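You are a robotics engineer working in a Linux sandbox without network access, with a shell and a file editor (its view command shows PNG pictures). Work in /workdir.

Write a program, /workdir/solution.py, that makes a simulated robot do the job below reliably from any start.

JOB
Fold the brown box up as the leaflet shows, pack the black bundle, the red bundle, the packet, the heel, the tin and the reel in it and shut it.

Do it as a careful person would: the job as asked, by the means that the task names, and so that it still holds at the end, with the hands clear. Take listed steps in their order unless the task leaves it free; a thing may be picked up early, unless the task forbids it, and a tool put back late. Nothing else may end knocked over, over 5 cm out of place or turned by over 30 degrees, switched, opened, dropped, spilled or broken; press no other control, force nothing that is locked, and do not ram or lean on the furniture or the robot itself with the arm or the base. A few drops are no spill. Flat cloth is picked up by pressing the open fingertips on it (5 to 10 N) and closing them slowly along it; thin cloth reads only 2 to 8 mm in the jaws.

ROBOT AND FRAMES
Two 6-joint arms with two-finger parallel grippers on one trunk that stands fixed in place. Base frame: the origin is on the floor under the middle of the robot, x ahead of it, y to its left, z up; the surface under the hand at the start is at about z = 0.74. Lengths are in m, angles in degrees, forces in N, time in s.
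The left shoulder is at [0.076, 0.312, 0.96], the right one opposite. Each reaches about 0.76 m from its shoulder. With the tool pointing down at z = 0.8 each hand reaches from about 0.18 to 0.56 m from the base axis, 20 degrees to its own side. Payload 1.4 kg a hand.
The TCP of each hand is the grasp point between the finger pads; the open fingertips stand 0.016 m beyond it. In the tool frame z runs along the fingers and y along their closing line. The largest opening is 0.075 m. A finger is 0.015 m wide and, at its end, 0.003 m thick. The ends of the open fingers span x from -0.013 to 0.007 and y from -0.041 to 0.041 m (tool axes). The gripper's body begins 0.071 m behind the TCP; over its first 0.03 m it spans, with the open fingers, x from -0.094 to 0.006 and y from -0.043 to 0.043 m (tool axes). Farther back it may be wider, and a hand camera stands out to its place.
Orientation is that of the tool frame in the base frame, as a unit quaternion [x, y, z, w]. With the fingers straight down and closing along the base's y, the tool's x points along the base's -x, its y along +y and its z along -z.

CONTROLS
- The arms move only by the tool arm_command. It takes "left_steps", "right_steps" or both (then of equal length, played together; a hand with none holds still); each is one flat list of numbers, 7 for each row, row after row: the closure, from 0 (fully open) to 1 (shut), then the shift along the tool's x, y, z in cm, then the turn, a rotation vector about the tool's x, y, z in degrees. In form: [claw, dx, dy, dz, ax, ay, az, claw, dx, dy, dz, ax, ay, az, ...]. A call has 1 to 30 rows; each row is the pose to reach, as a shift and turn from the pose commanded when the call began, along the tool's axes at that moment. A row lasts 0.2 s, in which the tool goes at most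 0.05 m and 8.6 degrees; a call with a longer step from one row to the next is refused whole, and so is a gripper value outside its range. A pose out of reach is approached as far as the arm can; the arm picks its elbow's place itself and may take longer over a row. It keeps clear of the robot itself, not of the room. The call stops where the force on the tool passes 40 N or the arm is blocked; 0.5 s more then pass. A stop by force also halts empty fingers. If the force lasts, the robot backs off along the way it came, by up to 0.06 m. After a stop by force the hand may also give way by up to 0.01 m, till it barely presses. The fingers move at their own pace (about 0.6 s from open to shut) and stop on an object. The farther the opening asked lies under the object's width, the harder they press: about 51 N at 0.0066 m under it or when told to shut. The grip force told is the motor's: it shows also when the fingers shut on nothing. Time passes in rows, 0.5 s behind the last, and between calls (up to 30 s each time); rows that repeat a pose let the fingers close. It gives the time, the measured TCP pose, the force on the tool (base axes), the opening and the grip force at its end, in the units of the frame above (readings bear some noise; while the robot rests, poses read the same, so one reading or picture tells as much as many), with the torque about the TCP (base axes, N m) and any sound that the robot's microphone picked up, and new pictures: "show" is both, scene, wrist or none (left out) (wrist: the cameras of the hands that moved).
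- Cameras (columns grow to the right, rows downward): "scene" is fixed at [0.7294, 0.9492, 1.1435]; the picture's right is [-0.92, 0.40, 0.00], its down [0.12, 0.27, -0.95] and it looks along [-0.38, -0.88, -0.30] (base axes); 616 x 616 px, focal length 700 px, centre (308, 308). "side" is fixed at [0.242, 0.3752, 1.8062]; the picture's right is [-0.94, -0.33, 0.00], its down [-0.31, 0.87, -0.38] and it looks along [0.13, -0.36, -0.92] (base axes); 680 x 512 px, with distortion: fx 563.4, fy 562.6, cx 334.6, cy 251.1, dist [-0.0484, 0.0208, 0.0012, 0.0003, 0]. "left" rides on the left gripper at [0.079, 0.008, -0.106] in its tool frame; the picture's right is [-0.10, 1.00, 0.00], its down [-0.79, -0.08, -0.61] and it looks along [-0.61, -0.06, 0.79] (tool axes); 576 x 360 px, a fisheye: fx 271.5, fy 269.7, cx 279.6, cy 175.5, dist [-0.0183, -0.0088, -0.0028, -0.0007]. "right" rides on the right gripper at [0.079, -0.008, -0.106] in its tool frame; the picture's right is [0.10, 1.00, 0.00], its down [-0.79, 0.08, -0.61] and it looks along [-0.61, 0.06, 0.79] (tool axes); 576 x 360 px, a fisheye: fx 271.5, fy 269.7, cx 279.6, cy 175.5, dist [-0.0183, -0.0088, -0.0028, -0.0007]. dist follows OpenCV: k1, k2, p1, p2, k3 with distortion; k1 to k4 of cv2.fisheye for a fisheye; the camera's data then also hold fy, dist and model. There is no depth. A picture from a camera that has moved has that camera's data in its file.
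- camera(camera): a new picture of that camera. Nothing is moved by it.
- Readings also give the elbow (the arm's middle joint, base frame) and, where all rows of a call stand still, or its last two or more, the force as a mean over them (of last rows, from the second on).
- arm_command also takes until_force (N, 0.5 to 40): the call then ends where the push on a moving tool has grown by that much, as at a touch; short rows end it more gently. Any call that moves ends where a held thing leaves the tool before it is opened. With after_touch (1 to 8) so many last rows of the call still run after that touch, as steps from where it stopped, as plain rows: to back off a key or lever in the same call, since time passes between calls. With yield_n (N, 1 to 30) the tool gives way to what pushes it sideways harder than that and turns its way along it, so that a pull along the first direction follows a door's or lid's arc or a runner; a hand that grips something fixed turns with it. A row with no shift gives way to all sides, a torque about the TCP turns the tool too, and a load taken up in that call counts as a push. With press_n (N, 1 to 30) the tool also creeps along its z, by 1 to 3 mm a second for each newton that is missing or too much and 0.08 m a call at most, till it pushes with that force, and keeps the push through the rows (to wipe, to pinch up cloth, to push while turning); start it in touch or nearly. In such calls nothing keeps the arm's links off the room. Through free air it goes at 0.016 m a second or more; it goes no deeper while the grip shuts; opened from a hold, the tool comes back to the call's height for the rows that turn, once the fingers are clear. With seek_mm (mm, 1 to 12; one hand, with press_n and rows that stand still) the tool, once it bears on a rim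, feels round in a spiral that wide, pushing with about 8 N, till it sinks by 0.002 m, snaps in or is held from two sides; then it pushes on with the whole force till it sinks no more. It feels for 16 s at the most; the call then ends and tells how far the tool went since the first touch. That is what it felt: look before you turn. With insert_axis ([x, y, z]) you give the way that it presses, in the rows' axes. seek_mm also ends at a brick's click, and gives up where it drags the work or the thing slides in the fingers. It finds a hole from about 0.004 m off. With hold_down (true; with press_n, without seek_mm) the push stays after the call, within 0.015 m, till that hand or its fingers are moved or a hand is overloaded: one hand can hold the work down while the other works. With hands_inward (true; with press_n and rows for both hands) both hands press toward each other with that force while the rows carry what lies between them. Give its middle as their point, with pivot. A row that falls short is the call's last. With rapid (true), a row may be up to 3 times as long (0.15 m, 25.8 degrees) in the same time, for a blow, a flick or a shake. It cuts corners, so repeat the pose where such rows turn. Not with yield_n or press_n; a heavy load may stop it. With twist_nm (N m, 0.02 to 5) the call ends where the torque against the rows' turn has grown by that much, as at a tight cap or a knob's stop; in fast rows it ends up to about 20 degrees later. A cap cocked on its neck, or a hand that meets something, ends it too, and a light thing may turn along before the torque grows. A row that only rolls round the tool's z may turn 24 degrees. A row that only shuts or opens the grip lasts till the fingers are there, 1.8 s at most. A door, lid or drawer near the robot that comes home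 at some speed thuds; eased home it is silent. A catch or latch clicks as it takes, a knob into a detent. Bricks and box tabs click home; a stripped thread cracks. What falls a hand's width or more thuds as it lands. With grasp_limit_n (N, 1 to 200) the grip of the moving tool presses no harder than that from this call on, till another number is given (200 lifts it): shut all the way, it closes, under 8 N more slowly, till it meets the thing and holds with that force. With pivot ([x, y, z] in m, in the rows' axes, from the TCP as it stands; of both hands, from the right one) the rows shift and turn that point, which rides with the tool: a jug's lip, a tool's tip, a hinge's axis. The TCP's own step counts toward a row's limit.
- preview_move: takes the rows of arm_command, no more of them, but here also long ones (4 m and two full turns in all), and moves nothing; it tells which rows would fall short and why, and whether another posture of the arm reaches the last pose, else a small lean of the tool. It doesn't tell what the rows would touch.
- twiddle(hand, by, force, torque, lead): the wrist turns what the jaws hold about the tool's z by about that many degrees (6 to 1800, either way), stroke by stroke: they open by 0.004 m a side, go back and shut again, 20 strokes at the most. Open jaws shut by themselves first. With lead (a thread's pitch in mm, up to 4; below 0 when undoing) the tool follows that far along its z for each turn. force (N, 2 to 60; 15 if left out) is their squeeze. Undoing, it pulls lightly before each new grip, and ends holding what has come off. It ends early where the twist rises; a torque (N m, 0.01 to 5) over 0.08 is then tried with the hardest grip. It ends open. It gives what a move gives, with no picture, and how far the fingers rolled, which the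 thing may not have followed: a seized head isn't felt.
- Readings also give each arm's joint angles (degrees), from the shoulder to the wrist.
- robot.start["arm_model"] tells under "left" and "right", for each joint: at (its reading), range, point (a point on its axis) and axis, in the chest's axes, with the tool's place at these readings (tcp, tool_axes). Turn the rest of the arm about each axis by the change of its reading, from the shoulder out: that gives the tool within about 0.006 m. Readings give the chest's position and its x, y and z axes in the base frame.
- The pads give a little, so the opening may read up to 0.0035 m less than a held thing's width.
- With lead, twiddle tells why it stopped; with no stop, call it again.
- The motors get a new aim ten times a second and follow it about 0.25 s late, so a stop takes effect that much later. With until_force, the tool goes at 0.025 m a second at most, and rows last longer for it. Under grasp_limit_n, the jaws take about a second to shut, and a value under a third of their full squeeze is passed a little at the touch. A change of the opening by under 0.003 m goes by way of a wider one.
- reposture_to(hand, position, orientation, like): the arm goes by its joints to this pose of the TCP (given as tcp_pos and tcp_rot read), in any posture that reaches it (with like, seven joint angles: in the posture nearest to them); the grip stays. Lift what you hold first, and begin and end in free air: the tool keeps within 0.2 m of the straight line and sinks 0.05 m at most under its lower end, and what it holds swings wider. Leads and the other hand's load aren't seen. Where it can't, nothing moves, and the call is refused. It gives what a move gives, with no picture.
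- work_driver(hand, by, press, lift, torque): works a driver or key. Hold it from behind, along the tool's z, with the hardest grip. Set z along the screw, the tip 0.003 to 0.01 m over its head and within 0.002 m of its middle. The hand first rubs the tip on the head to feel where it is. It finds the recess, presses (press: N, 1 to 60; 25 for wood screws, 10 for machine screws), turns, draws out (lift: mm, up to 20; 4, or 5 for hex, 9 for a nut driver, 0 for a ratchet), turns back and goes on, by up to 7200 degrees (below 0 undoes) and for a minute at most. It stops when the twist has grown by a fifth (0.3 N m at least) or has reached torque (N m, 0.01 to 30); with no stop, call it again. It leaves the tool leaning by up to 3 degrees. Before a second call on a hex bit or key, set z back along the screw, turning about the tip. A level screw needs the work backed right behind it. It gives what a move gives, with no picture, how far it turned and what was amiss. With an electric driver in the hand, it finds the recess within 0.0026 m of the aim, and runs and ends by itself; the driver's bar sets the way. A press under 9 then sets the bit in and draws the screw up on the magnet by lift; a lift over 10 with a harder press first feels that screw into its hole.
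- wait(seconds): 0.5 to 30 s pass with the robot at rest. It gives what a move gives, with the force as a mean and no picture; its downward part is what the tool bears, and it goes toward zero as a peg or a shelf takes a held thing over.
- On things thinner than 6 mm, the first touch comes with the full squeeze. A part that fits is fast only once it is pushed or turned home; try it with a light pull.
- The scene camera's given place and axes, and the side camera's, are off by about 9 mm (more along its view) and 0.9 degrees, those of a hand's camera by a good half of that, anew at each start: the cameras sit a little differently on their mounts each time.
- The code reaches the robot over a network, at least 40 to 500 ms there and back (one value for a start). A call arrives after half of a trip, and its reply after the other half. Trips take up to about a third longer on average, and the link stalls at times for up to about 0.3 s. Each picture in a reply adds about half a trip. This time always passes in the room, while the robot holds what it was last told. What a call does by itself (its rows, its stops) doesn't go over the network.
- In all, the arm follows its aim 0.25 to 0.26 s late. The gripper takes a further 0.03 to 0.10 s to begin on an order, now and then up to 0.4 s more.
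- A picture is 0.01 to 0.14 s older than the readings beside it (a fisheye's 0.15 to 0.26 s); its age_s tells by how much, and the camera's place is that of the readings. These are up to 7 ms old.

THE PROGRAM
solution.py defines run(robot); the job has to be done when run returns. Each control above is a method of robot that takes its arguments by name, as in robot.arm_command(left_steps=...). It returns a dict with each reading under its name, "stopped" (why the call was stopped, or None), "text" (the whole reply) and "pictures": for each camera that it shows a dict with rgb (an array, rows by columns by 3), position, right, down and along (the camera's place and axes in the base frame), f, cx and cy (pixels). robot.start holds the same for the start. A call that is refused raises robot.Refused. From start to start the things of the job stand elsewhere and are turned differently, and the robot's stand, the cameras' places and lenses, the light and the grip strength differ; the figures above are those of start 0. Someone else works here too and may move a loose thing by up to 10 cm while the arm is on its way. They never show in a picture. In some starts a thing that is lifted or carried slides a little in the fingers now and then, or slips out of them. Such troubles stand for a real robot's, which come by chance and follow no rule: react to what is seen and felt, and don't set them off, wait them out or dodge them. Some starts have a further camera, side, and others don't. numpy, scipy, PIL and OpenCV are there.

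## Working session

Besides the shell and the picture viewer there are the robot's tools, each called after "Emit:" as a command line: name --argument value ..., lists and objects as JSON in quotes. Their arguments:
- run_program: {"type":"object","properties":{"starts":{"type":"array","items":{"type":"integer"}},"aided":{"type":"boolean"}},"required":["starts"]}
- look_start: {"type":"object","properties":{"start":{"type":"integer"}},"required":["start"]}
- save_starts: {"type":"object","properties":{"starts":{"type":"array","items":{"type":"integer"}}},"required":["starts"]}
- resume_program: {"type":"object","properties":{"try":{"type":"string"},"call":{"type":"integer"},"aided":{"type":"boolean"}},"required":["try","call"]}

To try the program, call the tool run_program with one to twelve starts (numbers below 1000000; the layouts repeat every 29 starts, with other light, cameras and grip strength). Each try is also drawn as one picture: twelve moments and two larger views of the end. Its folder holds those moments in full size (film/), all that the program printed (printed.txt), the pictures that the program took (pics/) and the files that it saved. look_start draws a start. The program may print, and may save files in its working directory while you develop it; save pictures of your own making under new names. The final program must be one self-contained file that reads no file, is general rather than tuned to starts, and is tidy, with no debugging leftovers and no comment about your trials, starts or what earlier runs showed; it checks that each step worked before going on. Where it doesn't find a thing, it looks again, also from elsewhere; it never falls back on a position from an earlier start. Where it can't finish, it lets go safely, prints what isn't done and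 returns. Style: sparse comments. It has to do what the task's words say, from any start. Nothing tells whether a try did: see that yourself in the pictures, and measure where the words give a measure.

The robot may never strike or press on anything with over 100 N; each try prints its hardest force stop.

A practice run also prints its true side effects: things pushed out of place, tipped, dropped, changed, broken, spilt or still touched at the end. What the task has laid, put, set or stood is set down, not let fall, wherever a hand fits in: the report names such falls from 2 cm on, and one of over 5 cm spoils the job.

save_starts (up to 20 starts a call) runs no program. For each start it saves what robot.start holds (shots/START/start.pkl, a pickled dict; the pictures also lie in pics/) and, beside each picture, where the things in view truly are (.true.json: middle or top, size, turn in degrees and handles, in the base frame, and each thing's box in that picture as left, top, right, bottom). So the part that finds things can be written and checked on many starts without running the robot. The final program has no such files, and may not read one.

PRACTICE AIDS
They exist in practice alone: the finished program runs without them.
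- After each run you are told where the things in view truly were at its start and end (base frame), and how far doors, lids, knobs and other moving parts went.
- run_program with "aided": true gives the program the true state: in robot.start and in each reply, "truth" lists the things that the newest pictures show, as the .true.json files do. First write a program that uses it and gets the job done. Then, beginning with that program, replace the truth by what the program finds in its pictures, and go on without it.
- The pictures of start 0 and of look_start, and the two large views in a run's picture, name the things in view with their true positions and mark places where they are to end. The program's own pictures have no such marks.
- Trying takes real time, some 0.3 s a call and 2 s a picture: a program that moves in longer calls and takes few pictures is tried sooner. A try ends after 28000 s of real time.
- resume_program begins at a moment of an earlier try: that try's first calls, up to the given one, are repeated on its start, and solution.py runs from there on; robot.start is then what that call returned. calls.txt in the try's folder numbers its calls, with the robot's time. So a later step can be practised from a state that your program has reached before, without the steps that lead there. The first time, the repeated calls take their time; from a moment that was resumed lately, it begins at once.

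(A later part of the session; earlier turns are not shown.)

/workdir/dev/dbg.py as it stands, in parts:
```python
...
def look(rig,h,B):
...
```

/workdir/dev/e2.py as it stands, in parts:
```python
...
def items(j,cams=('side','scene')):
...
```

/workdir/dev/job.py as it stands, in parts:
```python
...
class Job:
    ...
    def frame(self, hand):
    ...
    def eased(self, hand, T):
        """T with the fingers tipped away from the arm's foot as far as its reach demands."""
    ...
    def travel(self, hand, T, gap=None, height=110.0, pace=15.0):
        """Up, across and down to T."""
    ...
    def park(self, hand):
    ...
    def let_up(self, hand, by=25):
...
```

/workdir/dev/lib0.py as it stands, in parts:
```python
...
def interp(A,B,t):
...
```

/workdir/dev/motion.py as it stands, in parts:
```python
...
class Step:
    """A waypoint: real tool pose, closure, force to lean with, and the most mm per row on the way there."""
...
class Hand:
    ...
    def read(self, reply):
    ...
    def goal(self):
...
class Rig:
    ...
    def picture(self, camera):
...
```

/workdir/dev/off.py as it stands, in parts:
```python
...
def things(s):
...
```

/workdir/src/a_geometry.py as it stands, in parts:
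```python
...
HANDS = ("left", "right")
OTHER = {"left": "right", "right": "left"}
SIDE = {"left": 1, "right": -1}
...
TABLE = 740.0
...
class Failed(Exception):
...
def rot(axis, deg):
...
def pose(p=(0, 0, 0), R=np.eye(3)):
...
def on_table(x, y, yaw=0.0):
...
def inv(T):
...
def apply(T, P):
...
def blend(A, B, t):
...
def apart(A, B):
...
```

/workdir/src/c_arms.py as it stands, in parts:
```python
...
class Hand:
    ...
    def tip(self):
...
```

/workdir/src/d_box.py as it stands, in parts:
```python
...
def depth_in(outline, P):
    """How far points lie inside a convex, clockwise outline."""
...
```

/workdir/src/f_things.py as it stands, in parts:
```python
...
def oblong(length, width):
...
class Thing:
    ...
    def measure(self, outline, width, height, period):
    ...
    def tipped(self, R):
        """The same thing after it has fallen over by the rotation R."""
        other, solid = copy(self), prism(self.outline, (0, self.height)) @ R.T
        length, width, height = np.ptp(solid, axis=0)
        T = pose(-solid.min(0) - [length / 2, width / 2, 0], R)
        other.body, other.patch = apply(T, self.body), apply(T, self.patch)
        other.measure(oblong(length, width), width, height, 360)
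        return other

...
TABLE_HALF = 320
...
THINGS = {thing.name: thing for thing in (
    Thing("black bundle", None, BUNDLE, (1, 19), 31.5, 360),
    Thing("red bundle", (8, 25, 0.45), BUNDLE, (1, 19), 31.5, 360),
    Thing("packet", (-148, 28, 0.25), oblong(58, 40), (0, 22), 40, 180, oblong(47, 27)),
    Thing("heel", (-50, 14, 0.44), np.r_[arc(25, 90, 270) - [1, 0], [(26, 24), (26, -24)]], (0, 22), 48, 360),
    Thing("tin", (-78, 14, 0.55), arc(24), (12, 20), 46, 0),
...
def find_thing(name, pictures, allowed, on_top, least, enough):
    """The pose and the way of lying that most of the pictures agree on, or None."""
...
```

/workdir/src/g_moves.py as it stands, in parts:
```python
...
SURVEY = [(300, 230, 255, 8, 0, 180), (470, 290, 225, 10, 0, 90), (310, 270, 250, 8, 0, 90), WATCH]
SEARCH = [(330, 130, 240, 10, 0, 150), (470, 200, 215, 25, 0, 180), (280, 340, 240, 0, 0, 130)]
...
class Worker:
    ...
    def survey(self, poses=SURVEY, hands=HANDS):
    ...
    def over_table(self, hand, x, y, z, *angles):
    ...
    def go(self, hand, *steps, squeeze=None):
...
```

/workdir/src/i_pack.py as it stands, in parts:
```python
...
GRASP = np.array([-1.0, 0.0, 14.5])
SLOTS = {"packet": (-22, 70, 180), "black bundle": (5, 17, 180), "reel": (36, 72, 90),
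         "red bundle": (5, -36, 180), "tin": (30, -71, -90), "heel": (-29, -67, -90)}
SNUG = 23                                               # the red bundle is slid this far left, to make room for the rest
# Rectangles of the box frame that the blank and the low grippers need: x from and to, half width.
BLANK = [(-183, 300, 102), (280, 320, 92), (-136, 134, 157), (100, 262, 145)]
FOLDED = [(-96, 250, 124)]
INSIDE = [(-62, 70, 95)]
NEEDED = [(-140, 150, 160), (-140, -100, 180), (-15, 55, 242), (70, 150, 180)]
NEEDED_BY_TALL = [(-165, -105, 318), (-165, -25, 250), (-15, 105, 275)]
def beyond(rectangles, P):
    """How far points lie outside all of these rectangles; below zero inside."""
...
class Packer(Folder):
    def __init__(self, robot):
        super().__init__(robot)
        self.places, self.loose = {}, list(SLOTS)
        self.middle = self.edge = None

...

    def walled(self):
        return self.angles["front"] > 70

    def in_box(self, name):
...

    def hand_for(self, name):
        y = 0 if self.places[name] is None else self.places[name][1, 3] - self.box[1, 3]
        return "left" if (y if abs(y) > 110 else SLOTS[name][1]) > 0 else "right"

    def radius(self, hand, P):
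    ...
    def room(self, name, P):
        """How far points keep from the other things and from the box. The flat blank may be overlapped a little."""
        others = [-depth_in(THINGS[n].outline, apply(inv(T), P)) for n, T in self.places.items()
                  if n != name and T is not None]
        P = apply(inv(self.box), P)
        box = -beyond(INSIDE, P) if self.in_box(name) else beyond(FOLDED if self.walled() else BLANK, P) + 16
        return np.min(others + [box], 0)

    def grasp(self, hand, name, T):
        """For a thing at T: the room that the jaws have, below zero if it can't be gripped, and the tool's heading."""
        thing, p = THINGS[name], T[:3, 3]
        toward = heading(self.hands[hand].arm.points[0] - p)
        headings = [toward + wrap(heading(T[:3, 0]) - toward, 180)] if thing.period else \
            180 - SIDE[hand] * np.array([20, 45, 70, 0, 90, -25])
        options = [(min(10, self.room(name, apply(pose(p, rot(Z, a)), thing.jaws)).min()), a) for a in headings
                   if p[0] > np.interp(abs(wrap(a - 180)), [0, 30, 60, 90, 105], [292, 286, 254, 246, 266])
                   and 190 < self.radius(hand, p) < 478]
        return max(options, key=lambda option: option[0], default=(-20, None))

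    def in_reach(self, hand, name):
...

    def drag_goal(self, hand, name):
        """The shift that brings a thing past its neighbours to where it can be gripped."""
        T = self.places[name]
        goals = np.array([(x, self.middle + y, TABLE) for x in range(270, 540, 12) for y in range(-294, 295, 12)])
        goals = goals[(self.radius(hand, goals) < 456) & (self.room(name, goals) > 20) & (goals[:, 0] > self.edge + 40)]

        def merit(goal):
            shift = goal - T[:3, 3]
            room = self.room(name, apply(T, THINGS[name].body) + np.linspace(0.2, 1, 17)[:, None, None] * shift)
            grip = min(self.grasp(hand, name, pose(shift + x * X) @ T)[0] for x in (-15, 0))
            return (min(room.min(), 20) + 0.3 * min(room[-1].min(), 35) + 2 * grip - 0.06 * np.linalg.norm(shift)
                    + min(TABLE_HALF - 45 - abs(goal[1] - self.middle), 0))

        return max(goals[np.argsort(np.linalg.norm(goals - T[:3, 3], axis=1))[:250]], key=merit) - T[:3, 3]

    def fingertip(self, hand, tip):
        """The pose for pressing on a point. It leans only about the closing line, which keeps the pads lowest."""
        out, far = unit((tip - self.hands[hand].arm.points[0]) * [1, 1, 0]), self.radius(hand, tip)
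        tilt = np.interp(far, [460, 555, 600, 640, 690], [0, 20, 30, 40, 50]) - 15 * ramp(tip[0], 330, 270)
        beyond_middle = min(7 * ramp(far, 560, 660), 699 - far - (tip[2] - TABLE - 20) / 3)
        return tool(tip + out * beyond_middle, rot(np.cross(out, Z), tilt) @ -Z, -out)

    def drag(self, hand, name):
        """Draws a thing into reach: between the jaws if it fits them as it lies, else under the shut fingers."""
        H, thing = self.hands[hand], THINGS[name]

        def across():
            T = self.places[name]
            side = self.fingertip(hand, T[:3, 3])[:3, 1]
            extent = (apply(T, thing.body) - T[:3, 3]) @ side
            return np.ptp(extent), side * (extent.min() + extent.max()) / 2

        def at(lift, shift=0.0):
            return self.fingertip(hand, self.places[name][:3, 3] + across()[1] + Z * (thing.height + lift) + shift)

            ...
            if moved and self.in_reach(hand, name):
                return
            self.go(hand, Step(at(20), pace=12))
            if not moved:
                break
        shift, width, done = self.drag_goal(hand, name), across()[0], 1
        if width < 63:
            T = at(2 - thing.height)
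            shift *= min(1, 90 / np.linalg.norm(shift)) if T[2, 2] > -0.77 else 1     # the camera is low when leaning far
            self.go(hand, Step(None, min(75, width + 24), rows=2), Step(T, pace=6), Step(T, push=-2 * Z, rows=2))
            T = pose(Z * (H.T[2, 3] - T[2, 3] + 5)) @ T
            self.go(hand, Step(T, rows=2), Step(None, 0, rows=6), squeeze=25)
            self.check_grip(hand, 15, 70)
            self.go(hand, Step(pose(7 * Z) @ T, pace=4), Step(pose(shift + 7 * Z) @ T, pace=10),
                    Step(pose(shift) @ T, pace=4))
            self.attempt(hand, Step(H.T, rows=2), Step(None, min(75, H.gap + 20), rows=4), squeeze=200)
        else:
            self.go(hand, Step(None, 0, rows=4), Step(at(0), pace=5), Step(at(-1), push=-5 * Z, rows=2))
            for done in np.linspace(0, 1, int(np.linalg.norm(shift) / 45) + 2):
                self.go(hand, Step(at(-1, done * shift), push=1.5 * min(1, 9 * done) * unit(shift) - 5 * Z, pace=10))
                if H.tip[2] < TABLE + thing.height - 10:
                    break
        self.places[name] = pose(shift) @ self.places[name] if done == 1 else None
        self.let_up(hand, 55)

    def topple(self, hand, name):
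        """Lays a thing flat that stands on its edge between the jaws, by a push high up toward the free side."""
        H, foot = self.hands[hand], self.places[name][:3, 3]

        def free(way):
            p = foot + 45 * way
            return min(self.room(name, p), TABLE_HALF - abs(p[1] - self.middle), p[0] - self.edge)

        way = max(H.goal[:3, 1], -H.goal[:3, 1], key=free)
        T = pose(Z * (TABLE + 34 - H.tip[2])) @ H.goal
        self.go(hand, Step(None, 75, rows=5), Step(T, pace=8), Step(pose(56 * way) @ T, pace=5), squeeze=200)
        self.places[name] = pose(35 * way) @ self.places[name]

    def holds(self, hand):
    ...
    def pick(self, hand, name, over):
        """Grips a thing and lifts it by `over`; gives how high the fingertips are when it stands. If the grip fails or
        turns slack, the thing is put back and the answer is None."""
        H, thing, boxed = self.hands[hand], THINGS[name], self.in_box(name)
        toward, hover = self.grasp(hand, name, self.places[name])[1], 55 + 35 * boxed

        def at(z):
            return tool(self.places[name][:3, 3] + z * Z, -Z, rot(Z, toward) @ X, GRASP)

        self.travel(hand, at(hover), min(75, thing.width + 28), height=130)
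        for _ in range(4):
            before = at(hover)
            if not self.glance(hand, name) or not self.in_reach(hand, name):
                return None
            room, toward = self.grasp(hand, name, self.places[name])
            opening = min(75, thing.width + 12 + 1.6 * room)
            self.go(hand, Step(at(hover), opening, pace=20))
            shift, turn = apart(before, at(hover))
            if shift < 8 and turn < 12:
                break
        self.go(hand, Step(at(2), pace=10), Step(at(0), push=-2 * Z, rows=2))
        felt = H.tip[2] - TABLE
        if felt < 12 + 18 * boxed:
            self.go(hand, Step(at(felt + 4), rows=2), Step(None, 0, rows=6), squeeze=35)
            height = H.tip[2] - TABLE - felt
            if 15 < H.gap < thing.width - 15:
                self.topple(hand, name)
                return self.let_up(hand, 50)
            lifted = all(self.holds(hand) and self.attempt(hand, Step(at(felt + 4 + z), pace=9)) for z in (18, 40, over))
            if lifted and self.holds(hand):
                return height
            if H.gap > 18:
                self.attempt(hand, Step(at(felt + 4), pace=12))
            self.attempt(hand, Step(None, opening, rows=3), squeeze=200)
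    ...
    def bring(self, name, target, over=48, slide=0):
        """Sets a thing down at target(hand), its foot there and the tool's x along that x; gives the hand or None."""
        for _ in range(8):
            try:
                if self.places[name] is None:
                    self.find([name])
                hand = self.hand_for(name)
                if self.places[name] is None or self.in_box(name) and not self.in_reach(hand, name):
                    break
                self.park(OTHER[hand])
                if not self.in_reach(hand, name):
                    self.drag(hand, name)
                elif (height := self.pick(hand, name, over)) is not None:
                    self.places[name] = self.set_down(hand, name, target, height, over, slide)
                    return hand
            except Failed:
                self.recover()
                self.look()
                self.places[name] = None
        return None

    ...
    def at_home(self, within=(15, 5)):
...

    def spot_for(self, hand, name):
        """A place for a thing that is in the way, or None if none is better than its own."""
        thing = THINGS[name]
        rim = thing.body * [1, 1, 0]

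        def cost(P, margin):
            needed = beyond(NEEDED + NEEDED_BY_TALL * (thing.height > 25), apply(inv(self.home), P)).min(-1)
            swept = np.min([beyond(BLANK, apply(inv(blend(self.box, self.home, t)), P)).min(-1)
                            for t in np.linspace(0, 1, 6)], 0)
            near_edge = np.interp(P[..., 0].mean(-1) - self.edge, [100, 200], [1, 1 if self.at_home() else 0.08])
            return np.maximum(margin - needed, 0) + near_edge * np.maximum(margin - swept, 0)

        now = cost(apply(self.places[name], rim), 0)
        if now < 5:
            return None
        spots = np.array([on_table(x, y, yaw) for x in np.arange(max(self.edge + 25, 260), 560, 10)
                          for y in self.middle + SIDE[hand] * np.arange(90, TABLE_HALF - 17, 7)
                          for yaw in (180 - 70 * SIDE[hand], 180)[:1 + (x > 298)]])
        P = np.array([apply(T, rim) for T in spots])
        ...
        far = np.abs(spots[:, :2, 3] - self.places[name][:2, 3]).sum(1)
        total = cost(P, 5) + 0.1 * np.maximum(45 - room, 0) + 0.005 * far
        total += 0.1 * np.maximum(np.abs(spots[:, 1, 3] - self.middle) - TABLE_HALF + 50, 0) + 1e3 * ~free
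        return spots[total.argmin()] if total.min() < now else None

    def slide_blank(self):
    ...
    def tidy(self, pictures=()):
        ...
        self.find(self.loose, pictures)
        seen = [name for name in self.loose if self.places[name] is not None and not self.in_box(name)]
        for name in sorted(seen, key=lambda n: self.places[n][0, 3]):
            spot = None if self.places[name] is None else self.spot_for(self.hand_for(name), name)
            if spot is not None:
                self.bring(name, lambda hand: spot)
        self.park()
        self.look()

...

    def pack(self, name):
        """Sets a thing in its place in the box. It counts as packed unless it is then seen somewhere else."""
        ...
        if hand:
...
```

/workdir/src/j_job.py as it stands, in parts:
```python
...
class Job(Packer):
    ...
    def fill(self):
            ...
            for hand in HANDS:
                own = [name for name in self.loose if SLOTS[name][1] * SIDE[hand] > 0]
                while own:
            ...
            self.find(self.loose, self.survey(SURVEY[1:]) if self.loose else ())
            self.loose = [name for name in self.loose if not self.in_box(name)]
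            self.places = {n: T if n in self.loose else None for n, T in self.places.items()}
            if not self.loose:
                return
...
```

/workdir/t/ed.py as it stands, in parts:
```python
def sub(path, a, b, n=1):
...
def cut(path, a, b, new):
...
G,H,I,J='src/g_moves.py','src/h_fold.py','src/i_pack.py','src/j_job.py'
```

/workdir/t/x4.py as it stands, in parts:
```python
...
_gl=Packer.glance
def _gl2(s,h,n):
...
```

```bash
cd /workdir && cat t/x4.py t/x5.py t/x6.py t/ed.py mk.sh last.sh t/g.sh; cat t/d4.py
```

```text
import sys
trace(Packer,'slide_blank','drag','pick','set_down','topple',keys=())
trace(Folder,'pinch_ear','push_over',keys=('side','ear'))
trace(Folder,'take_wall','raise_front','roll_front','latch_front',keys=('front','top','inner','back','side'))
trace(Folder,'back_up','take_edge','carry','take_front',keys=('back','lid','wing','flap'))
trace(Job,'lower_lid','bend_flap','tuck_flap','press_lid',keys=('back wall','lid','flap'))
def _T(*n): return ' '.join(f"{SHORT(k)}={tru(k).get('now',np.nan):.0f}" for k in n)
_go=Worker.go
def _go2(s,h,*st,**k):
    _go(s,h,*st,**k);f=sys._getframe(1)
    if f.f_code.co_name=='roll_front' and 'aim' in f.f_locals:
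        H=s.hands[h];print('     roll aim',int(f.f_locals['aim']),'F %.1f'%f.f_locals['force'],s.where(h,TIP+Y*H.gap/2)[::2],_T('front','top','inner','left side','left front ear','right front ear'))
Worker.go=_go2
_at=Worker.attempt
def _at2(s,h,*st,**k):
    r=_at(s,h,*st,**k)
    if sys._getframe(1).f_code.co_name=='latch_front': print('     latch',s.where(h)[::2],'gap %.1f'%s.hands[h].gap,'grip',D['reply'].get(h+'_grasp_force'),'F %.0f'%s.hands[h].push[2],_T('front','top','inner'))
    return r
Worker.attempt=_at2
_fo=Job.follow
def _fo2(s,**l):
    _fo(s,**l);b=tru('brown box');print('     fol',' '.join(f"{h[0]} {s.load[h]:.1f} {s.where(h).round().astype(int)}{(MIRROR[h]*apply(inv(s.frame(h))@l[h][0],TIP))[::2].round().astype(int)}" for h in l),_T('back','lid','flap'),b and np.round(np.array(b['centre'][:2])*1000))
Job.follow=_fo2
_pk=Packer.pack
_gl=Packer.glance
def _gl2(s,h,n):
    r=_gl(s,h,n);D['seen']=r and apply(inv(s.box),s.places[n][:3,3]).round();return r
Packer.glance=_gl2
def _pk2(s,n):
    _pk(s,n);t=tru(n);B=true_box({u['name']:u for u in D['reply'].get('truth',[])})
    print('  packed',n,'in_box',n not in s.loose,'seen',D['seen'],'true',t and B is not None and (apply(inv(B),np.array(t['centre'])*1000).round(),t['tilt']))
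Packer.pack=_pk2
_rec=Packer.recover
def _rec2(s):
    e=sys.exc_info()[1]
    if e is not None:
        import traceback;print('  RECOVER',D['calls'],str(e)[:90],[f.name for f in traceback.extract_tb(e.__traceback__) if f.name not in('wrapped','_go2')][-6:]);D['rec']=D.get('rec',0)+1
        if D['rec']>MAXREC: raise RuntimeError('too many')
    _rec(s)
Packer.recover=_rec2
MAXREC=9
def stages(j,first='a'):
    try:
        if first<='a':
            j.prepare();print('home',j.home[:2,3],'middle',j.middle,'edge %.0f'%j.edge,{n:T is not None and apply(inv(j.home),T[:3,3])[:2].round().tolist() for n,T in j.places.items()});save(j,'a')
        if first<='b': j.fold();save(j,'h')
        if first<='h': j.fill();save(j,'p')
        j.close();j.rig.call('camera',camera='scene');print('END ok',_T('back','lid','flap'))
    except Exception as e: oops(e)
    finish()
_sd=Packer.set_down
def run(robot): stages(Job(robot))
MODE=None
def provoke(robot,modes):
    global MODE
    for s,m in modes.items():
        st=pickle.load(open(f'/workdir/shots/{s}/start.pkl','rb'))
        if np.allclose(st['left_tcp_pos']+st['right_tcp_pos'],robot.start['left_tcp_pos']+robot.start['right_tcp_pos'],atol=6e-4): MODE=m
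    print('mode',MODE)
ONCE={}
def once(k):
    ONCE[k]=ONCE.get(k,0)+1;return ONCE[k]==1
_lf=Folder.latch_front
def _lf2(s,h):
    if MODE=='rolled' and once('l'): raise Failed('provoked')
    _lf(s,h)
Folder.latch_front=_lf2
_g3=Worker.go
def _go3(s,h,*st,**k):
    f=sys._getframe(1)
    if MODE=='half' and f.f_code.co_name=='roll_front' and f.f_locals.get('aim',0)>118 and once('h'): raise Failed('provoked')
    _go(s,h,*st,**k)
    if f.f_code.co_name=='roll_front':
        H=s.hands[h];print('     roll aim',int(f.f_locals.get('aim',-1)),'F %.1f'%f.f_locals.get('force',0),s.where(h,TIP+Y*H.gap/2)[::2],_T('front','top','inner','left side','left front ear','right front ear'))
    if MODE in('drop','drop2') and f.f_code.co_name=='travel' and sys._getframe(2).f_code.co_name=='set_down' and s.walled():
        n=sys._getframe(2).f_locals['name']
        if n in {'drop':('black bundle','heel','reel'),'drop2':('red bundle','packet','tin')}[MODE] and once(n):
            H=s.hands[h];d={'black bundle':(-45,25),'heel':(10,30),'reel':(-30,-30),'red bundle':(-35,-10),'packet':(0,28),'tin':(-20,20)}[n]
            _go(s,h,Step(pose(s.box[:3,:3]@[*d,0])@H.goal,pace=10),Step(None,70,rows=3),Step(None,0,rows=5));print('  DROPPED',n,D['calls'])
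Worker.go=_go3
def run(robot):
    provoke(robot,{3:'rolled',5:'half'});stages(Job(robot))
# fold up to the latched front only; starts 3 and 5 fail once after the squeeze
MODE=None
def provoke(robot,modes):
    global MODE
    for s,m in modes.items():
        st=pickle.load(open(f'/workdir/shots/{s}/start.pkl','rb'))
        if np.allclose(st['left_tcp_pos']+st['right_tcp_pos'],robot.start['left_tcp_pos']+robot.start['right_tcp_pos'],atol=6e-4): MODE=m
    print('mode',MODE)
ONCE={}
def once(k):
    ONCE[k]=ONCE.get(k,0)+1;return ONCE[k]==1
_at3=Worker.attempt
def _at4(s,h,*st,**k):
    f=sys._getframe(1)
    if f.f_code.co_name=='latch_front':
        if MODE=='sq' and k.get('squeeze')==12 and once('s'):
            s.rig.wait(25);s.go(h,Step(None,75,rows=8));raise Failed('provoked')
        r=_at3(s,h,*st,**k);print('     latch',s.where(h)[::2],'gap %.1f'%s.hands[h].gap,'grip',D['reply'].get(h+'_grasp_force'),'F %.0f'%s.hands[h].push[2],_T('front','top','inner'));return r
    return _at3(s,h,*st,**k)
Worker.attempt=_at4
def _stop(s,*a):
    raise RuntimeError('front done')
_g3=Worker.go
def _go3(s,h,*st,**k):
    f=sys._getframe(1);_go(s,h,*st,**k)
    if f.f_code.co_name=='roll_front':
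        H=s.hands[h];print('     roll aim',int(f.f_locals.get('aim',-1)),'F %.1f'%f.f_locals.get('force',0),s.where(h,TIP+Y*H.gap/2)[::2],_T('front','top','inner','left side','left front ear','right front ear'))
Worker.go=_go3
Folder.wing_in=_stop
def run(robot):
    provoke(robot,{3:'sq',5:'sq'});stages(Job(robot))
def sub(path, a, b, n=1):
    path='/workdir/'+path;s=open(path).read(); assert s.count(a)>=1,(path,a); open(path,'w').write(s.replace(a,b) if n==0 else s.replace(a,b,n))
def cut(path, a, b, new):
    path='/workdir/'+path;s=open(path).read(); i=s.index(a); j=s.index(b,i) if b else len(s); open(path,'w').write(s[:i]+new+s[j:])
G,H,I,J='src/g_moves.py','src/h_fold.py','src/i_pack.py','src/j_job.py'
#!/bin/bash
cd /workdir; cat src/*.py t/dbg.py "$@" > solution.py; python3 -c "import ast;ast.parse(open('/workdir/solution.py').read())"
#!/bin/bash
cd /workdir; date +%H:%M; n=$(ls runs | tail -1 | cut -c1-3)
for d in runs/${n}_*${2}; do echo "== $d"; grep -vE "${3:-zzzz}" $d/log.txt | sed 's/np.float64//g; s/\(\.[0-9]\)[0-9]\{6,\}/\1/g' | tail -${1:-60} | cut -c1-190; done
g () 
{ 
    grep -E "^#($2) " runs/$1/replies.txt | python3 -c "
import sys,re
for l in sys.stdin:
    g=lambda k:(re.search(k+r': ([^|]*)',l) or [0,''])[1].strip()
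    h='$3'
    print(l.split()[0],g('time_s'),g(h+'_tcp_pos'),g(h+'_force'),'gap',g(h+'_finger_gap'),g(h+'_grasp_force'),(re.search('(stopped[^|]{0,170}|heard[^|]*)',l) or [''])[0])
"
}
# plans only: tidy + fill order with true places
exec(open('/workdir/t/off.py').read())
class _R:
    class Refused(Exception): pass
    start=ST
nop=lambda s,*a,**k:None
Worker.look=Worker.park=Packer.find=nop;Worker.survey=lambda *a:[]
def stand(s,T,*a): s.box=T
Job.stand=stand
def drag(s,h,n):
    T=s.places[n];sh=s.drag_goal(h,n);th=THINGS[n]
    w=np.ptp(apply(T,th.body)@s.fingertip(h,T[:3,3])[:3,1])
    room=s.room(n,apply(T,th.body)+np.linspace(.2,1,17)[:,None,None]*sh).min()
    O.append(f"[{n[:4]} {'G' if w<63 else 'F'}{np.linalg.norm(sh):.0f} r{room:.0f}]");s.places[n]=pose(sh)@T
Packer.drag=drag
Packer.pick=lambda s,h,n,o:4
def sd(s,h,n,t,he,over,sl):
    T=t(h);O.append(f"{n[:3]}>{T[0,3]:.0f},{T[1,3]:.0f}" if over<70 else n[:1].upper());return T
Packer.set_down=sd
Packer.glance=lambda *a:True
for k in eval(sys.argv[1]):
    O=[];t=things(k);j=Job(_R());j.box=true_box(t)
    j.edge=apply(j.box,[(-181,100,0),(-181,-100,0),(-135,145,0),(-135,-145,0)])[:,0].min()
    ys=[t[n]['centre'][1]*1000 for n in SLOTS if n in t];j.middle=25*np.sign(max(ys)+min(ys))
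    j.home=on_table(np.clip(j.edge+95,355,362),np.clip(j.middle,-30,30))
    j.places={n:on_table(*np.array(t[n]['centre'][:2])*1000,t[n]['yaw']+90*('bundle' in n)) if n in t else None for n in SLOTS}
    j.tidy();j.box=j.home;j.tidy();O.append('|');j.angles['front']=90
    try: j.fill()
    except Failed as e: O.append(str(e))
    print(k,*O)
```

```bash
cd /workdir && cat > /tmp/e1.py <<'EOF'
exec(open('/workdir/t/ed.py').read())
cut(I,'''SLOTS = {"packet"''','''SNUG = 23''','''SLOTS = {name: pose([x, y, 3], rot(Z, toward)) for name, x, y, toward in (
    ("packet", -22, 70, 180), ("black bundle", 5, 17, 180), ("reel", 36, 72, 90),
    ("red bundle", 5, -36, 180), ("tin", 30, -71, -90), ("heel", -29, -67, -90))}
''')
cut(I,'''        self.places, self.loose = {}, list(SLOTS)''','''    def walled(self):''','''        self.things, self.loose = dict(THINGS), list(SLOTS)
        self.places, self.packed = {}, {}               # poses of the loose things; of the packed ones in the box frame
        self.middle = self.edge = None

    def on_the_table(self, P, spare=0):
        return (np.abs(P[..., 0] - self.edge - 280) < 340) & (np.abs(P[..., 1] - self.middle) < TABLE_HALF + spare)

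    def locate(self, names, pictures, least=0.5, enough=0.5, near=None):
        """Notes where and how things lie; tells whether the pictures show any of them."""
        def allowed(p):
            return self.on_the_table(p, 110) if near is None else np.linalg.norm(p - near) < 130

        found = {name: find_thing(name, pictures, allowed, self.on_the_table, least, enough) for name in names}
        for name in filter(found.get, names):
            self.places[name], self.things[name] = found[name]
        return any(found.values())

    def find(self, names, pictures=()):
        """Finds things, looking from more and more places, at last down into the box."""
        self.places.update(dict.fromkeys(names))
        self.locate(names, pictures)
        for poses in (SURVEY[1:], SEARCH + SURVEY):
            lost = [name for name in names if self.places[name] is None]
            if lost:
                self.park()
                self.locate(lost, self.survey(poses))
        for hand in HANDS:
            unsure = [name for name in names if self.places[name] is None or self.in_box(name) and self.hand_for(name) == hand]
            if unsure and self.walled():
                over = pose(self.box[:3, 3] - on_table(0, 0)[:3, 3]) @ self.over_table(hand, 30, 25, 150, 12, 0, 165)
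                self.travel(hand, self.eased(hand, over), 75, height=170)
                self.locate(unsure, [self.picture(hand)], 0.35, 0.8)
                self.park(hand)

    def glance(self, hand, name, enough=0.8):
        """Looks for a thing near its last place, if need be also from the side, and for its neighbours."""
        last, self.places[name] = self.places[name][:3, 3], None
        for aside in (False, True):
            if aside:
                self.go(hand, Step(self.eased(hand, pose([10, 45 * SIDE[hand], 15]) @ self.hands[hand].goal), pace=20))
            pictures = [self.picture(hand)]
            self.locate([n for n in self.loose if n != name and self.hand_for(n) == hand], pictures, 0.6, near=last)
            if self.locate([name], pictures, 0.35, enough, last):
                return True
        return False

''')
sub(I,'''else SLOTS[name][1]) > 0''','''else SLOTS[name][1, 3]) > 0''')
sub(I,'''    def hand_for(self, name):''','''    def by_the_walls(self, name):
        return self.walled() and beyond(FOLDED, apply(inv(self.box), self.places[name][:3, 3])) < 15

    def stowed(self, name, slack=4):
        """Whether a thing lies low in the box, clear of the lid's flaps and of the places for the things still to come."""
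        if not self.in_box(name) or self.things[name].height > 45:
            return False
        P = apply(inv(self.box) @ self.places[name], self.things[name].body)
        taken = [depth_in(THINGS[n].outline, apply(inv(SLOTS[n]), P)) for n in self.loose if n != name]
        return np.max([beyond(INSIDE, P), *taken]) < slack

    def hand_for(self, name):''')
sub(I,'''        others = [-depth_in(THINGS[n].outline, apply(inv(T), P)) for n, T in self.places.items()
''','''        places = self.places | {n: self.box @ T for n, T in self.packed.items()}
        others = [-depth_in(self.things[n].outline, apply(inv(T), P)) for n, T in places.items()
''')
sub(I,'''thing, p = THINGS[name], T[:3, 3]''','''thing, p = self.things[name], T[:3, 3]''')
cut(I,'''    def drag_goal(self, hand, name):''','''    def fingertip(''','''    def lane(self, name, shift):
        return apply(self.places[name], self.things[name].body) + np.linspace(0.2, 1, 17)[:, None, None] * shift

    def drag_goal(self, hand, name):
        """The shift that brings a thing past its neighbours to where it can be gripped."""
        T = self.places[name]
        goals = np.array([(x, self.middle + y, TABLE) for x in range(270, 540, 12) for y in range(-294, 295, 12)])
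        goals = goals[(self.radius(hand, goals) < 456) & (self.room(name, goals) > 20) & (goals[:, 0] > self.edge + 40)]

        def merit(goal):
            shift = goal - T[:3, 3]
            room = self.room(name, self.lane(name, shift))
            grip = min(self.grasp(hand, name, pose(shift + x * X) @ T)[0] for x in (-15, 0))
            return (min(room.min(), 20) + 0.3 * min(room[-1].min(), 35) + 2 * grip - 0.06 * np.linalg.norm(shift)
                    + min(TABLE_HALF - 45 - abs(goal[1] - self.middle), 0))

        if not len(goals):
            raise Failed(f"there is no room to move the {name}")
        return max(goals[np.argsort(np.linalg.norm(goals - T[:3, 3], axis=1))[:250]], key=merit) - T[:3, 3]

''')
cut(I,'''        H, thing = self.hands[hand], THINGS[name]

        def across''','''            shift *= min(1, 90''','''        H, top, clear = self.hands[hand], THINGS[name].height, 35 * self.by_the_walls(name)

        def across():
            T = self.places[name]
            side = self.fingertip(hand, T[:3, 3])[:3, 1]
            extent = (apply(T, self.things[name].body) - T[:3, 3]) @ side
            return T[:3, 3] + side * (extent.min() + extent.max()) / 2, side, np.ptp(extent)

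        def at(lift, shift=0.0):
            return self.fingertip(hand, across()[0] + Z * (top + lift) + shift)

        self.travel(hand, at(35 + clear), 75, height=130)
        for _ in range(2):
            before = self.places[name], self.things[name]
            if not self.glance(hand, name):
                return
            moved = apart(before[0], self.places[name])[0] > 15 or before[1] is not self.things[name]
            if moved and self.in_reach(hand, name) or self.stowed(name):
                return
            self.go(hand, Step(at(20 + max(clear, self.things[name].height - top)), pace=12))
            if not moved:
                break
        (middle, side, width), shift, done = across(), self.drag_goal(hand, name), 1
        if width < 63 and self.room(name, middle + np.outer([1, -1], side * (width / 2 + 8))).min() > -2:
            T = at(2 - top)
''')
sub(I,'''Step(at(-1), push=-5 * Z, rows=2))
''','''Step(at(-1), push=-5 * Z, rows=2))
            top = max(top, H.tip[2] - TABLE - 6)
''')
sub(I,'''if H.tip[2] < TABLE + thing.height - 10:''','''if H.tip[2] < TABLE + top - 10:''')
sub(I,'''        self.let_up(hand, 55)
''','''        self.let_up(hand, 55 + clear)
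''')
sub(I,'''        T = pose(Z * (TABLE + 34 - H.tip[2])) @ H.goal
        self.go(hand, Step(None, 75, rows=5), Step(T, pace=8), Step(pose(56 * way) @ T, pace=5), squeeze=200)
        self.places[name] = pose(35 * way) @ self.places[name]
''','''        T = pose(29 * Z) @ H.goal
        self.go(hand, Step(None, 62, rows=5), Step(T, pace=8), Step(pose(48 * way) @ T, pace=5), squeeze=200)
        self.places[name], self.things[name] = pose(35 * way) @ self.places[name], THINGS[name]
''')
sub(I,'''        H, thing, boxed = self.hands[hand], THINGS[name], self.in_box(name)
        toward, hover = self.grasp(hand, name, self.places[name])[1], 55 + 35 * boxed
''','''        H, width, boxed = self.hands[hand], THINGS[name].width, self.in_box(name)
        toward, hover = self.grasp(hand, name, self.places[name])[1], 55 + 35 * self.by_the_walls(name)
''')
sub(I,'''min(75, thing.width + 28), height=130)''','''min(75, width + 28), height=130)''')
sub(I,'''or not self.in_reach(hand, name):
                return None''','''or not self.in_reach(hand, name) or self.stowed(name):
                return None''')
sub(I,'''opening = min(75, thing.width + 12''','''opening = min(75, self.things[name].width + 12''')
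sub(I,'''H.gap < thing.width - 15''','''H.gap < width - 15''')
sub(I,'''                hand = self.hand_for(name)
                if self.places[name] is None or self.in_box(name) and not self.in_reach(hand, name):
                    break
                self.park(OTHER[hand])
''','''                if self.places[name] is None or self.stowed(name):
                    break
                hand = self.hand_for(name)
                self.park(OTHER[hand])
                if self.by_the_walls(name):
                    self.look()
''')
cut(I,'''    def spot_for(self, hand, name):''','''        spots = np.array(''','''    def hindrance(self, name, P, margin):
        """How deep outlines P reach into the room that sliding the blank home and folding it take."""
        needed = beyond(NEEDED + NEEDED_BY_TALL * (self.things[name].height > 25), apply(inv(self.home), P)).min(-1)
        swept = np.min([beyond(BLANK, apply(inv(blend(self.box, self.home, t)), P)).min(-1)
                        for t in np.linspace(0, 1, 6)], 0)
        near_edge = np.interp(P[..., 0].mean(-1) - self.edge, [100, 200], [1, 1 if self.at_home() else 0.08])
        return np.maximum(margin - needed, 0) + near_edge * np.maximum(margin - swept, 0)

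    def set_aside(self, name, cost):
        """Moves a thing that is in the way to where it is least so."""
        hand, thing = self.hand_for(name), self.things[name]
        rim = thing.body * [1, 1, 0]
        now = 0 if self.places[name] is None or self.in_box(name) else cost(name, apply(self.places[name], rim), 0)
        if now < 5:
            return
''')
sub(I,'''total = cost(P, 5)''','''total = cost(name, P, 5)''')
sub(I,'''        return spots[total.argmin()] if total.min() < now else None
''','''        if total.min() < now:
            self.bring(name, lambda hand: spots[total.argmin()])

    def make_way(self, hand, name):
        """Clears the way along which a thing is to be drawn into reach."""
        lane = KDTree(self.lane(name, self.drag_goal(hand, name))[..., :2].reshape(-1, 2))
        for other in self.loose:
            if self.hand_for(other) == hand and self.in_reach(hand, other):
                self.set_aside(other, lambda _, P, margin: np.maximum(20 + 3 * margin - lane.query(P[..., :2])[0].min(-1), 0))
''')
sub(I,'''        seen = [name for name in self.loose if self.places[name] is not None and not self.in_box(name)]
        for name in sorted(seen, key=lambda n: self.places[n][0, 3]):
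            spot = None if self.places[name] is None else self.spot_for(self.hand_for(name), name)
            if spot is not None:
                self.bring(name, lambda hand: spot)
''','''        seen = [name for name in self.loose if self.places[name] is not None]
        for name in sorted(seen, key=lambda n: self.places[n][0, 3]):
            self.set_aside(name, self.hindrance)
''')
cut(I,'''    def pack(self, name):''',None,'''    def tick_off(self, name):
        self.loose.remove(name)
        self.packed[name], self.places[name] = inv(self.box) @ self.places[name], None

    def pack(self, name):
        """Sets a thing in its place in the box, and again if it is then seen somewhere else."""
        hand, slide = self.hand_for(name), SNUG * (name == "red bundle")
        if self.places[name] is not None and not self.in_box(name) and not self.in_reach(hand, name):
            self.make_way(hand, name)
        for _ in range(3):
            hand = self.bring(name, lambda hand: self.frame(hand) @ SLOTS[name], 80, slide)
            if not hand:
                break
            self.look()
            if not self.glance(hand, name, 0):
                self.places[name] = self.box @ pose(slide * Y) @ SLOTS[name]
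            if self.stowed(name, 12):
                break
        if self.in_box(name):
            self.tick_off(name)
''')
sub(J,'''SLOTS[name][1] * SIDE''','''SLOTS[name][1, 3] * SIDE''')
sub(J,'''            self.loose = [name for name in self.loose if not self.in_box(name)]
            self.places = {n: T if n in self.loose else None for n, T in self.places.items()}
''','''            for name in list(filter(self.in_box, self.loose)):
                self.tick_off(name)
''')
sub('src/f_things.py','''other.measure(oblong(length, width), width, height, 360)''','''other.measure(oblong(length, width), max(width, 0.75 * self.width), height, 360)''')
sub('t/d4.py','Packer.glance=lambda *a:True','Packer.glance=lambda s,*a:False')
sub('t/x4.py','def _gl2(s,h,n):\n    r=_gl(s,h,n);','def _gl2(s,h,n,*a):\n    r=_gl(s,h,n,*a);')
EOF
python3 /tmp/e1.py && grep -n "SLOTS\[" src/*.py && cat t/off.py | head -30 && time python3 t/d4.py "range(29)"
```

```text
src/i_pack.py:89:        taken = [depth_in(THINGS[n].outline, apply(inv(SLOTS[n]), P)) for n in self.loose if n != name]
src/i_pack.py:94:        return "left" if (y if abs(y) > 110 else SLOTS[name][1, 3]) > 0 else "right"
src/i_pack.py:425:            hand = self.bring(name, lambda hand: self.frame(hand) @ SLOTS[name], 80, slide)
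src/i_pack.py:430:                self.places[name] = self.box @ pose(slide * Y) @ SLOTS[name]
src/j_job.py:201:                own = [name for name in self.loose if SLOTS[name][1, 3] * SIDE[hand] > 0]
OFFLINE=1
import pickle,json,glob,sys
exec(''.join(open(f).read() for f in sorted(glob.glob('/workdir/src/*.py')))+open('/workdir/t/dbg.py').read())
from PIL import Image
from scipy.spatial import cKDTree
def start(s): return pickle.load(open(f'/workdir/shots/{s}/start.pkl','rb'))
ST=start(10);HH={h:Hand(h,ST) for h in HANDS}
def things(s):
    d={}
    for f in glob.glob(f'/workdir/shots/{s}/pics/*.true.json'):
        for t in json.load(open(f))['things']: d[t['name']]=t
    return d
def shots(run):
    d=glob.glob(f'/workdir/runs/{run}')[0];out=[]
    SS=pickle.load(open(d+'/shots.pkl','rb'));F=sorted((f for f in glob.glob(d+'/pics/*.png') if f.endswith(('left.png','right.png'))),key=lambda f:int(f.split('/')[-1].split('_')[0]))
    for s,f in zip(SS,F[-len(SS):]):
        assert s['hand'] in f.split('/')[-1]
        p=Picture(dict(s['data'],rgb=np.array(Image.open(f).convert('RGB'))))
        p.told=p.T;p.__dict__.update({k:v for k,v in s.items() if k not in('told','data')});p.tcp=s['told'];out.append(p)
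    return out
def _grid(lo,hi,d=6):
    return np.stack(np.meshgrid(*[np.linspace(a,b,max(2,int((b-a)/d)+1)) for a,b in zip(lo,hi)]),-1).reshape(-1,3)
def _cyl(a,b,r,d=8):
    u=unit(b-a);v=unit(np.cross(u,[.3,.5,.8]));w=np.cross(u,v);t=np.linspace(0,1,int(np.linalg.norm(b-a)/d)+2);ph=np.linspace(0,2*np.pi,int(6.3*r/d)+4)
    return (a+t[:,None,None]*(b-a)+r*(np.cos(ph)[:,None]*v+np.sin(ph)[:,None]*w)).reshape(-1,3)
_F=[]
for z in np.r_[15,12,np.arange(9,-70,-4)]:
    xl=np.interp(-z,[-15,-9.5,2,22,43,55,60,70],[-3,-8,-17,-30,-50,-75,-94,-94]);t=np.interp(-z,[-15,-12,0,12,20,50,70],[2,3.1,5.3,7.4,10.5,23,25])
    for x in np.linspace(7,xl,max(2,int((7-xl)/4))): _F+=[(x,0,z),(x,t*np.interp(x,[-94,7],[.5,1]),z)]
_F=np.array(_F)
0 bla>370,290 | B P [reel G141 r196] R tin>400,-240 [red  G102 r35] R T [heel G65 r130] H
1 [reel G44 r60] ree>280,247 red>330,-290 bla>370,275 | R B P R H [tin G159 r121] T
2 ree>490,297 | B R [pack F187 r166] P R T [heel G122 r131] H
3 ree>490,234 | B R [pack G80 r211] P R T [heel G152 r122] H
4 tin>440,-191 | P [reel G56 r32] R [blac F85 r180] B [red  F32 r66] R T [heel G139 r140] H
5 bla>377,240 hee>307,-220 | B [reel G28 r56] R [pack G146 r180] P R H [tin G114 r121] T
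6 bla>290,198 tin>350,-297 | B P R [red  F140 r23] R T H
7 [reel G64 r42] ree>280,247 pac>450,191 [blac F230 r-16] bla>520,247 | R P B R H [tin G158 r173] T
8 ree>292,297 red>302,-198 bla>412,290 | R B [pack G141 r201] P R T [heel G64 r83] H
9 bla>300,198 | B P [reel G103 r89] R R T [heel G126 r140] H
10 | B P [reel G55 r163] R R [tin G80 r62] T [heel G170 r121] H
11 bla>459,262 | B [reel G39 r162] R [pack G230 r154] P R [heel G56 r128] H [tin G230 r130] T
12 pac>450,198 | B P [reel G160 r127] R R [heel G57 r64] H [tin G160 r163] T
13 tin>310,-170 hee>490,-198 | B R [pack G40 r191] P hee>490,-240 [red  F143 r16] R T H
14 bla>300,198 [pack F62 r21] pac>510,184 | B P [reel G187 r127] R hee>510,-206 [red  F154 r27] R T H
15 red>300,-248 | R B [pack G156 r168] P R [tin G26 r90] T [heel G147 r162] H
16 hee>360,-247 | B [pack F36 r57] P [reel G112 r164] R R H T
17 ree>490,240 hee>510,-241 | B R [pack F109 r177] P R T H
18 bla>430,276 red>410,-240 | R B [pack F101 r147] P R T [heel G150 r82] H
19 [blac F52 r37] bla>260,198 ree>490,212 | B R [pack G93 r120] P R [tin G51 r36] T [heel G102 r119] H
20 [blac F61 r42] bla>260,198 ree>510,191 pac>430,240 | B P R tin>300,-262 [red  F141 r25] R T H
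21 [blac F71 r24] bla>300,240 ree>490,205 | B R [pack F133 r156] P R T [heel G115 r119] H
22 bla>280,198 red>300,-283 ree>480,254 | B R [pack G49 r112] P R T [heel G150 r172] H
23 bla>301,198 ree>481,177 [pack G196 r-15] pac>411,247 | B P R R [heel G98 r139] H [tin G161 r174] T
24 red>300,-198 [heel G186 r-16] hee>470,-240 | B P [reel G107 r218] R R H [tin G39 r80] T
25 [blac F44 r38] bla>260,212 ree>320,254 pac>480,184 | B R P R H [tin G34 r151] T
26 tin>440,-255 | B R [pack F118 r162] P R T [heel G76 r150] H
27 bla>448,226 | B [reel G61 r49] R [pack F106 r155] P R T [heel G129 r114] H
28 ree>280,247 [blac F19 r39] bla>400,240 red>390,-290 | R B P R [tin G33 r47] T [heel G131 r120] H
real	1m15.575s
user	1m13.603s
sys	0m2.115s
```

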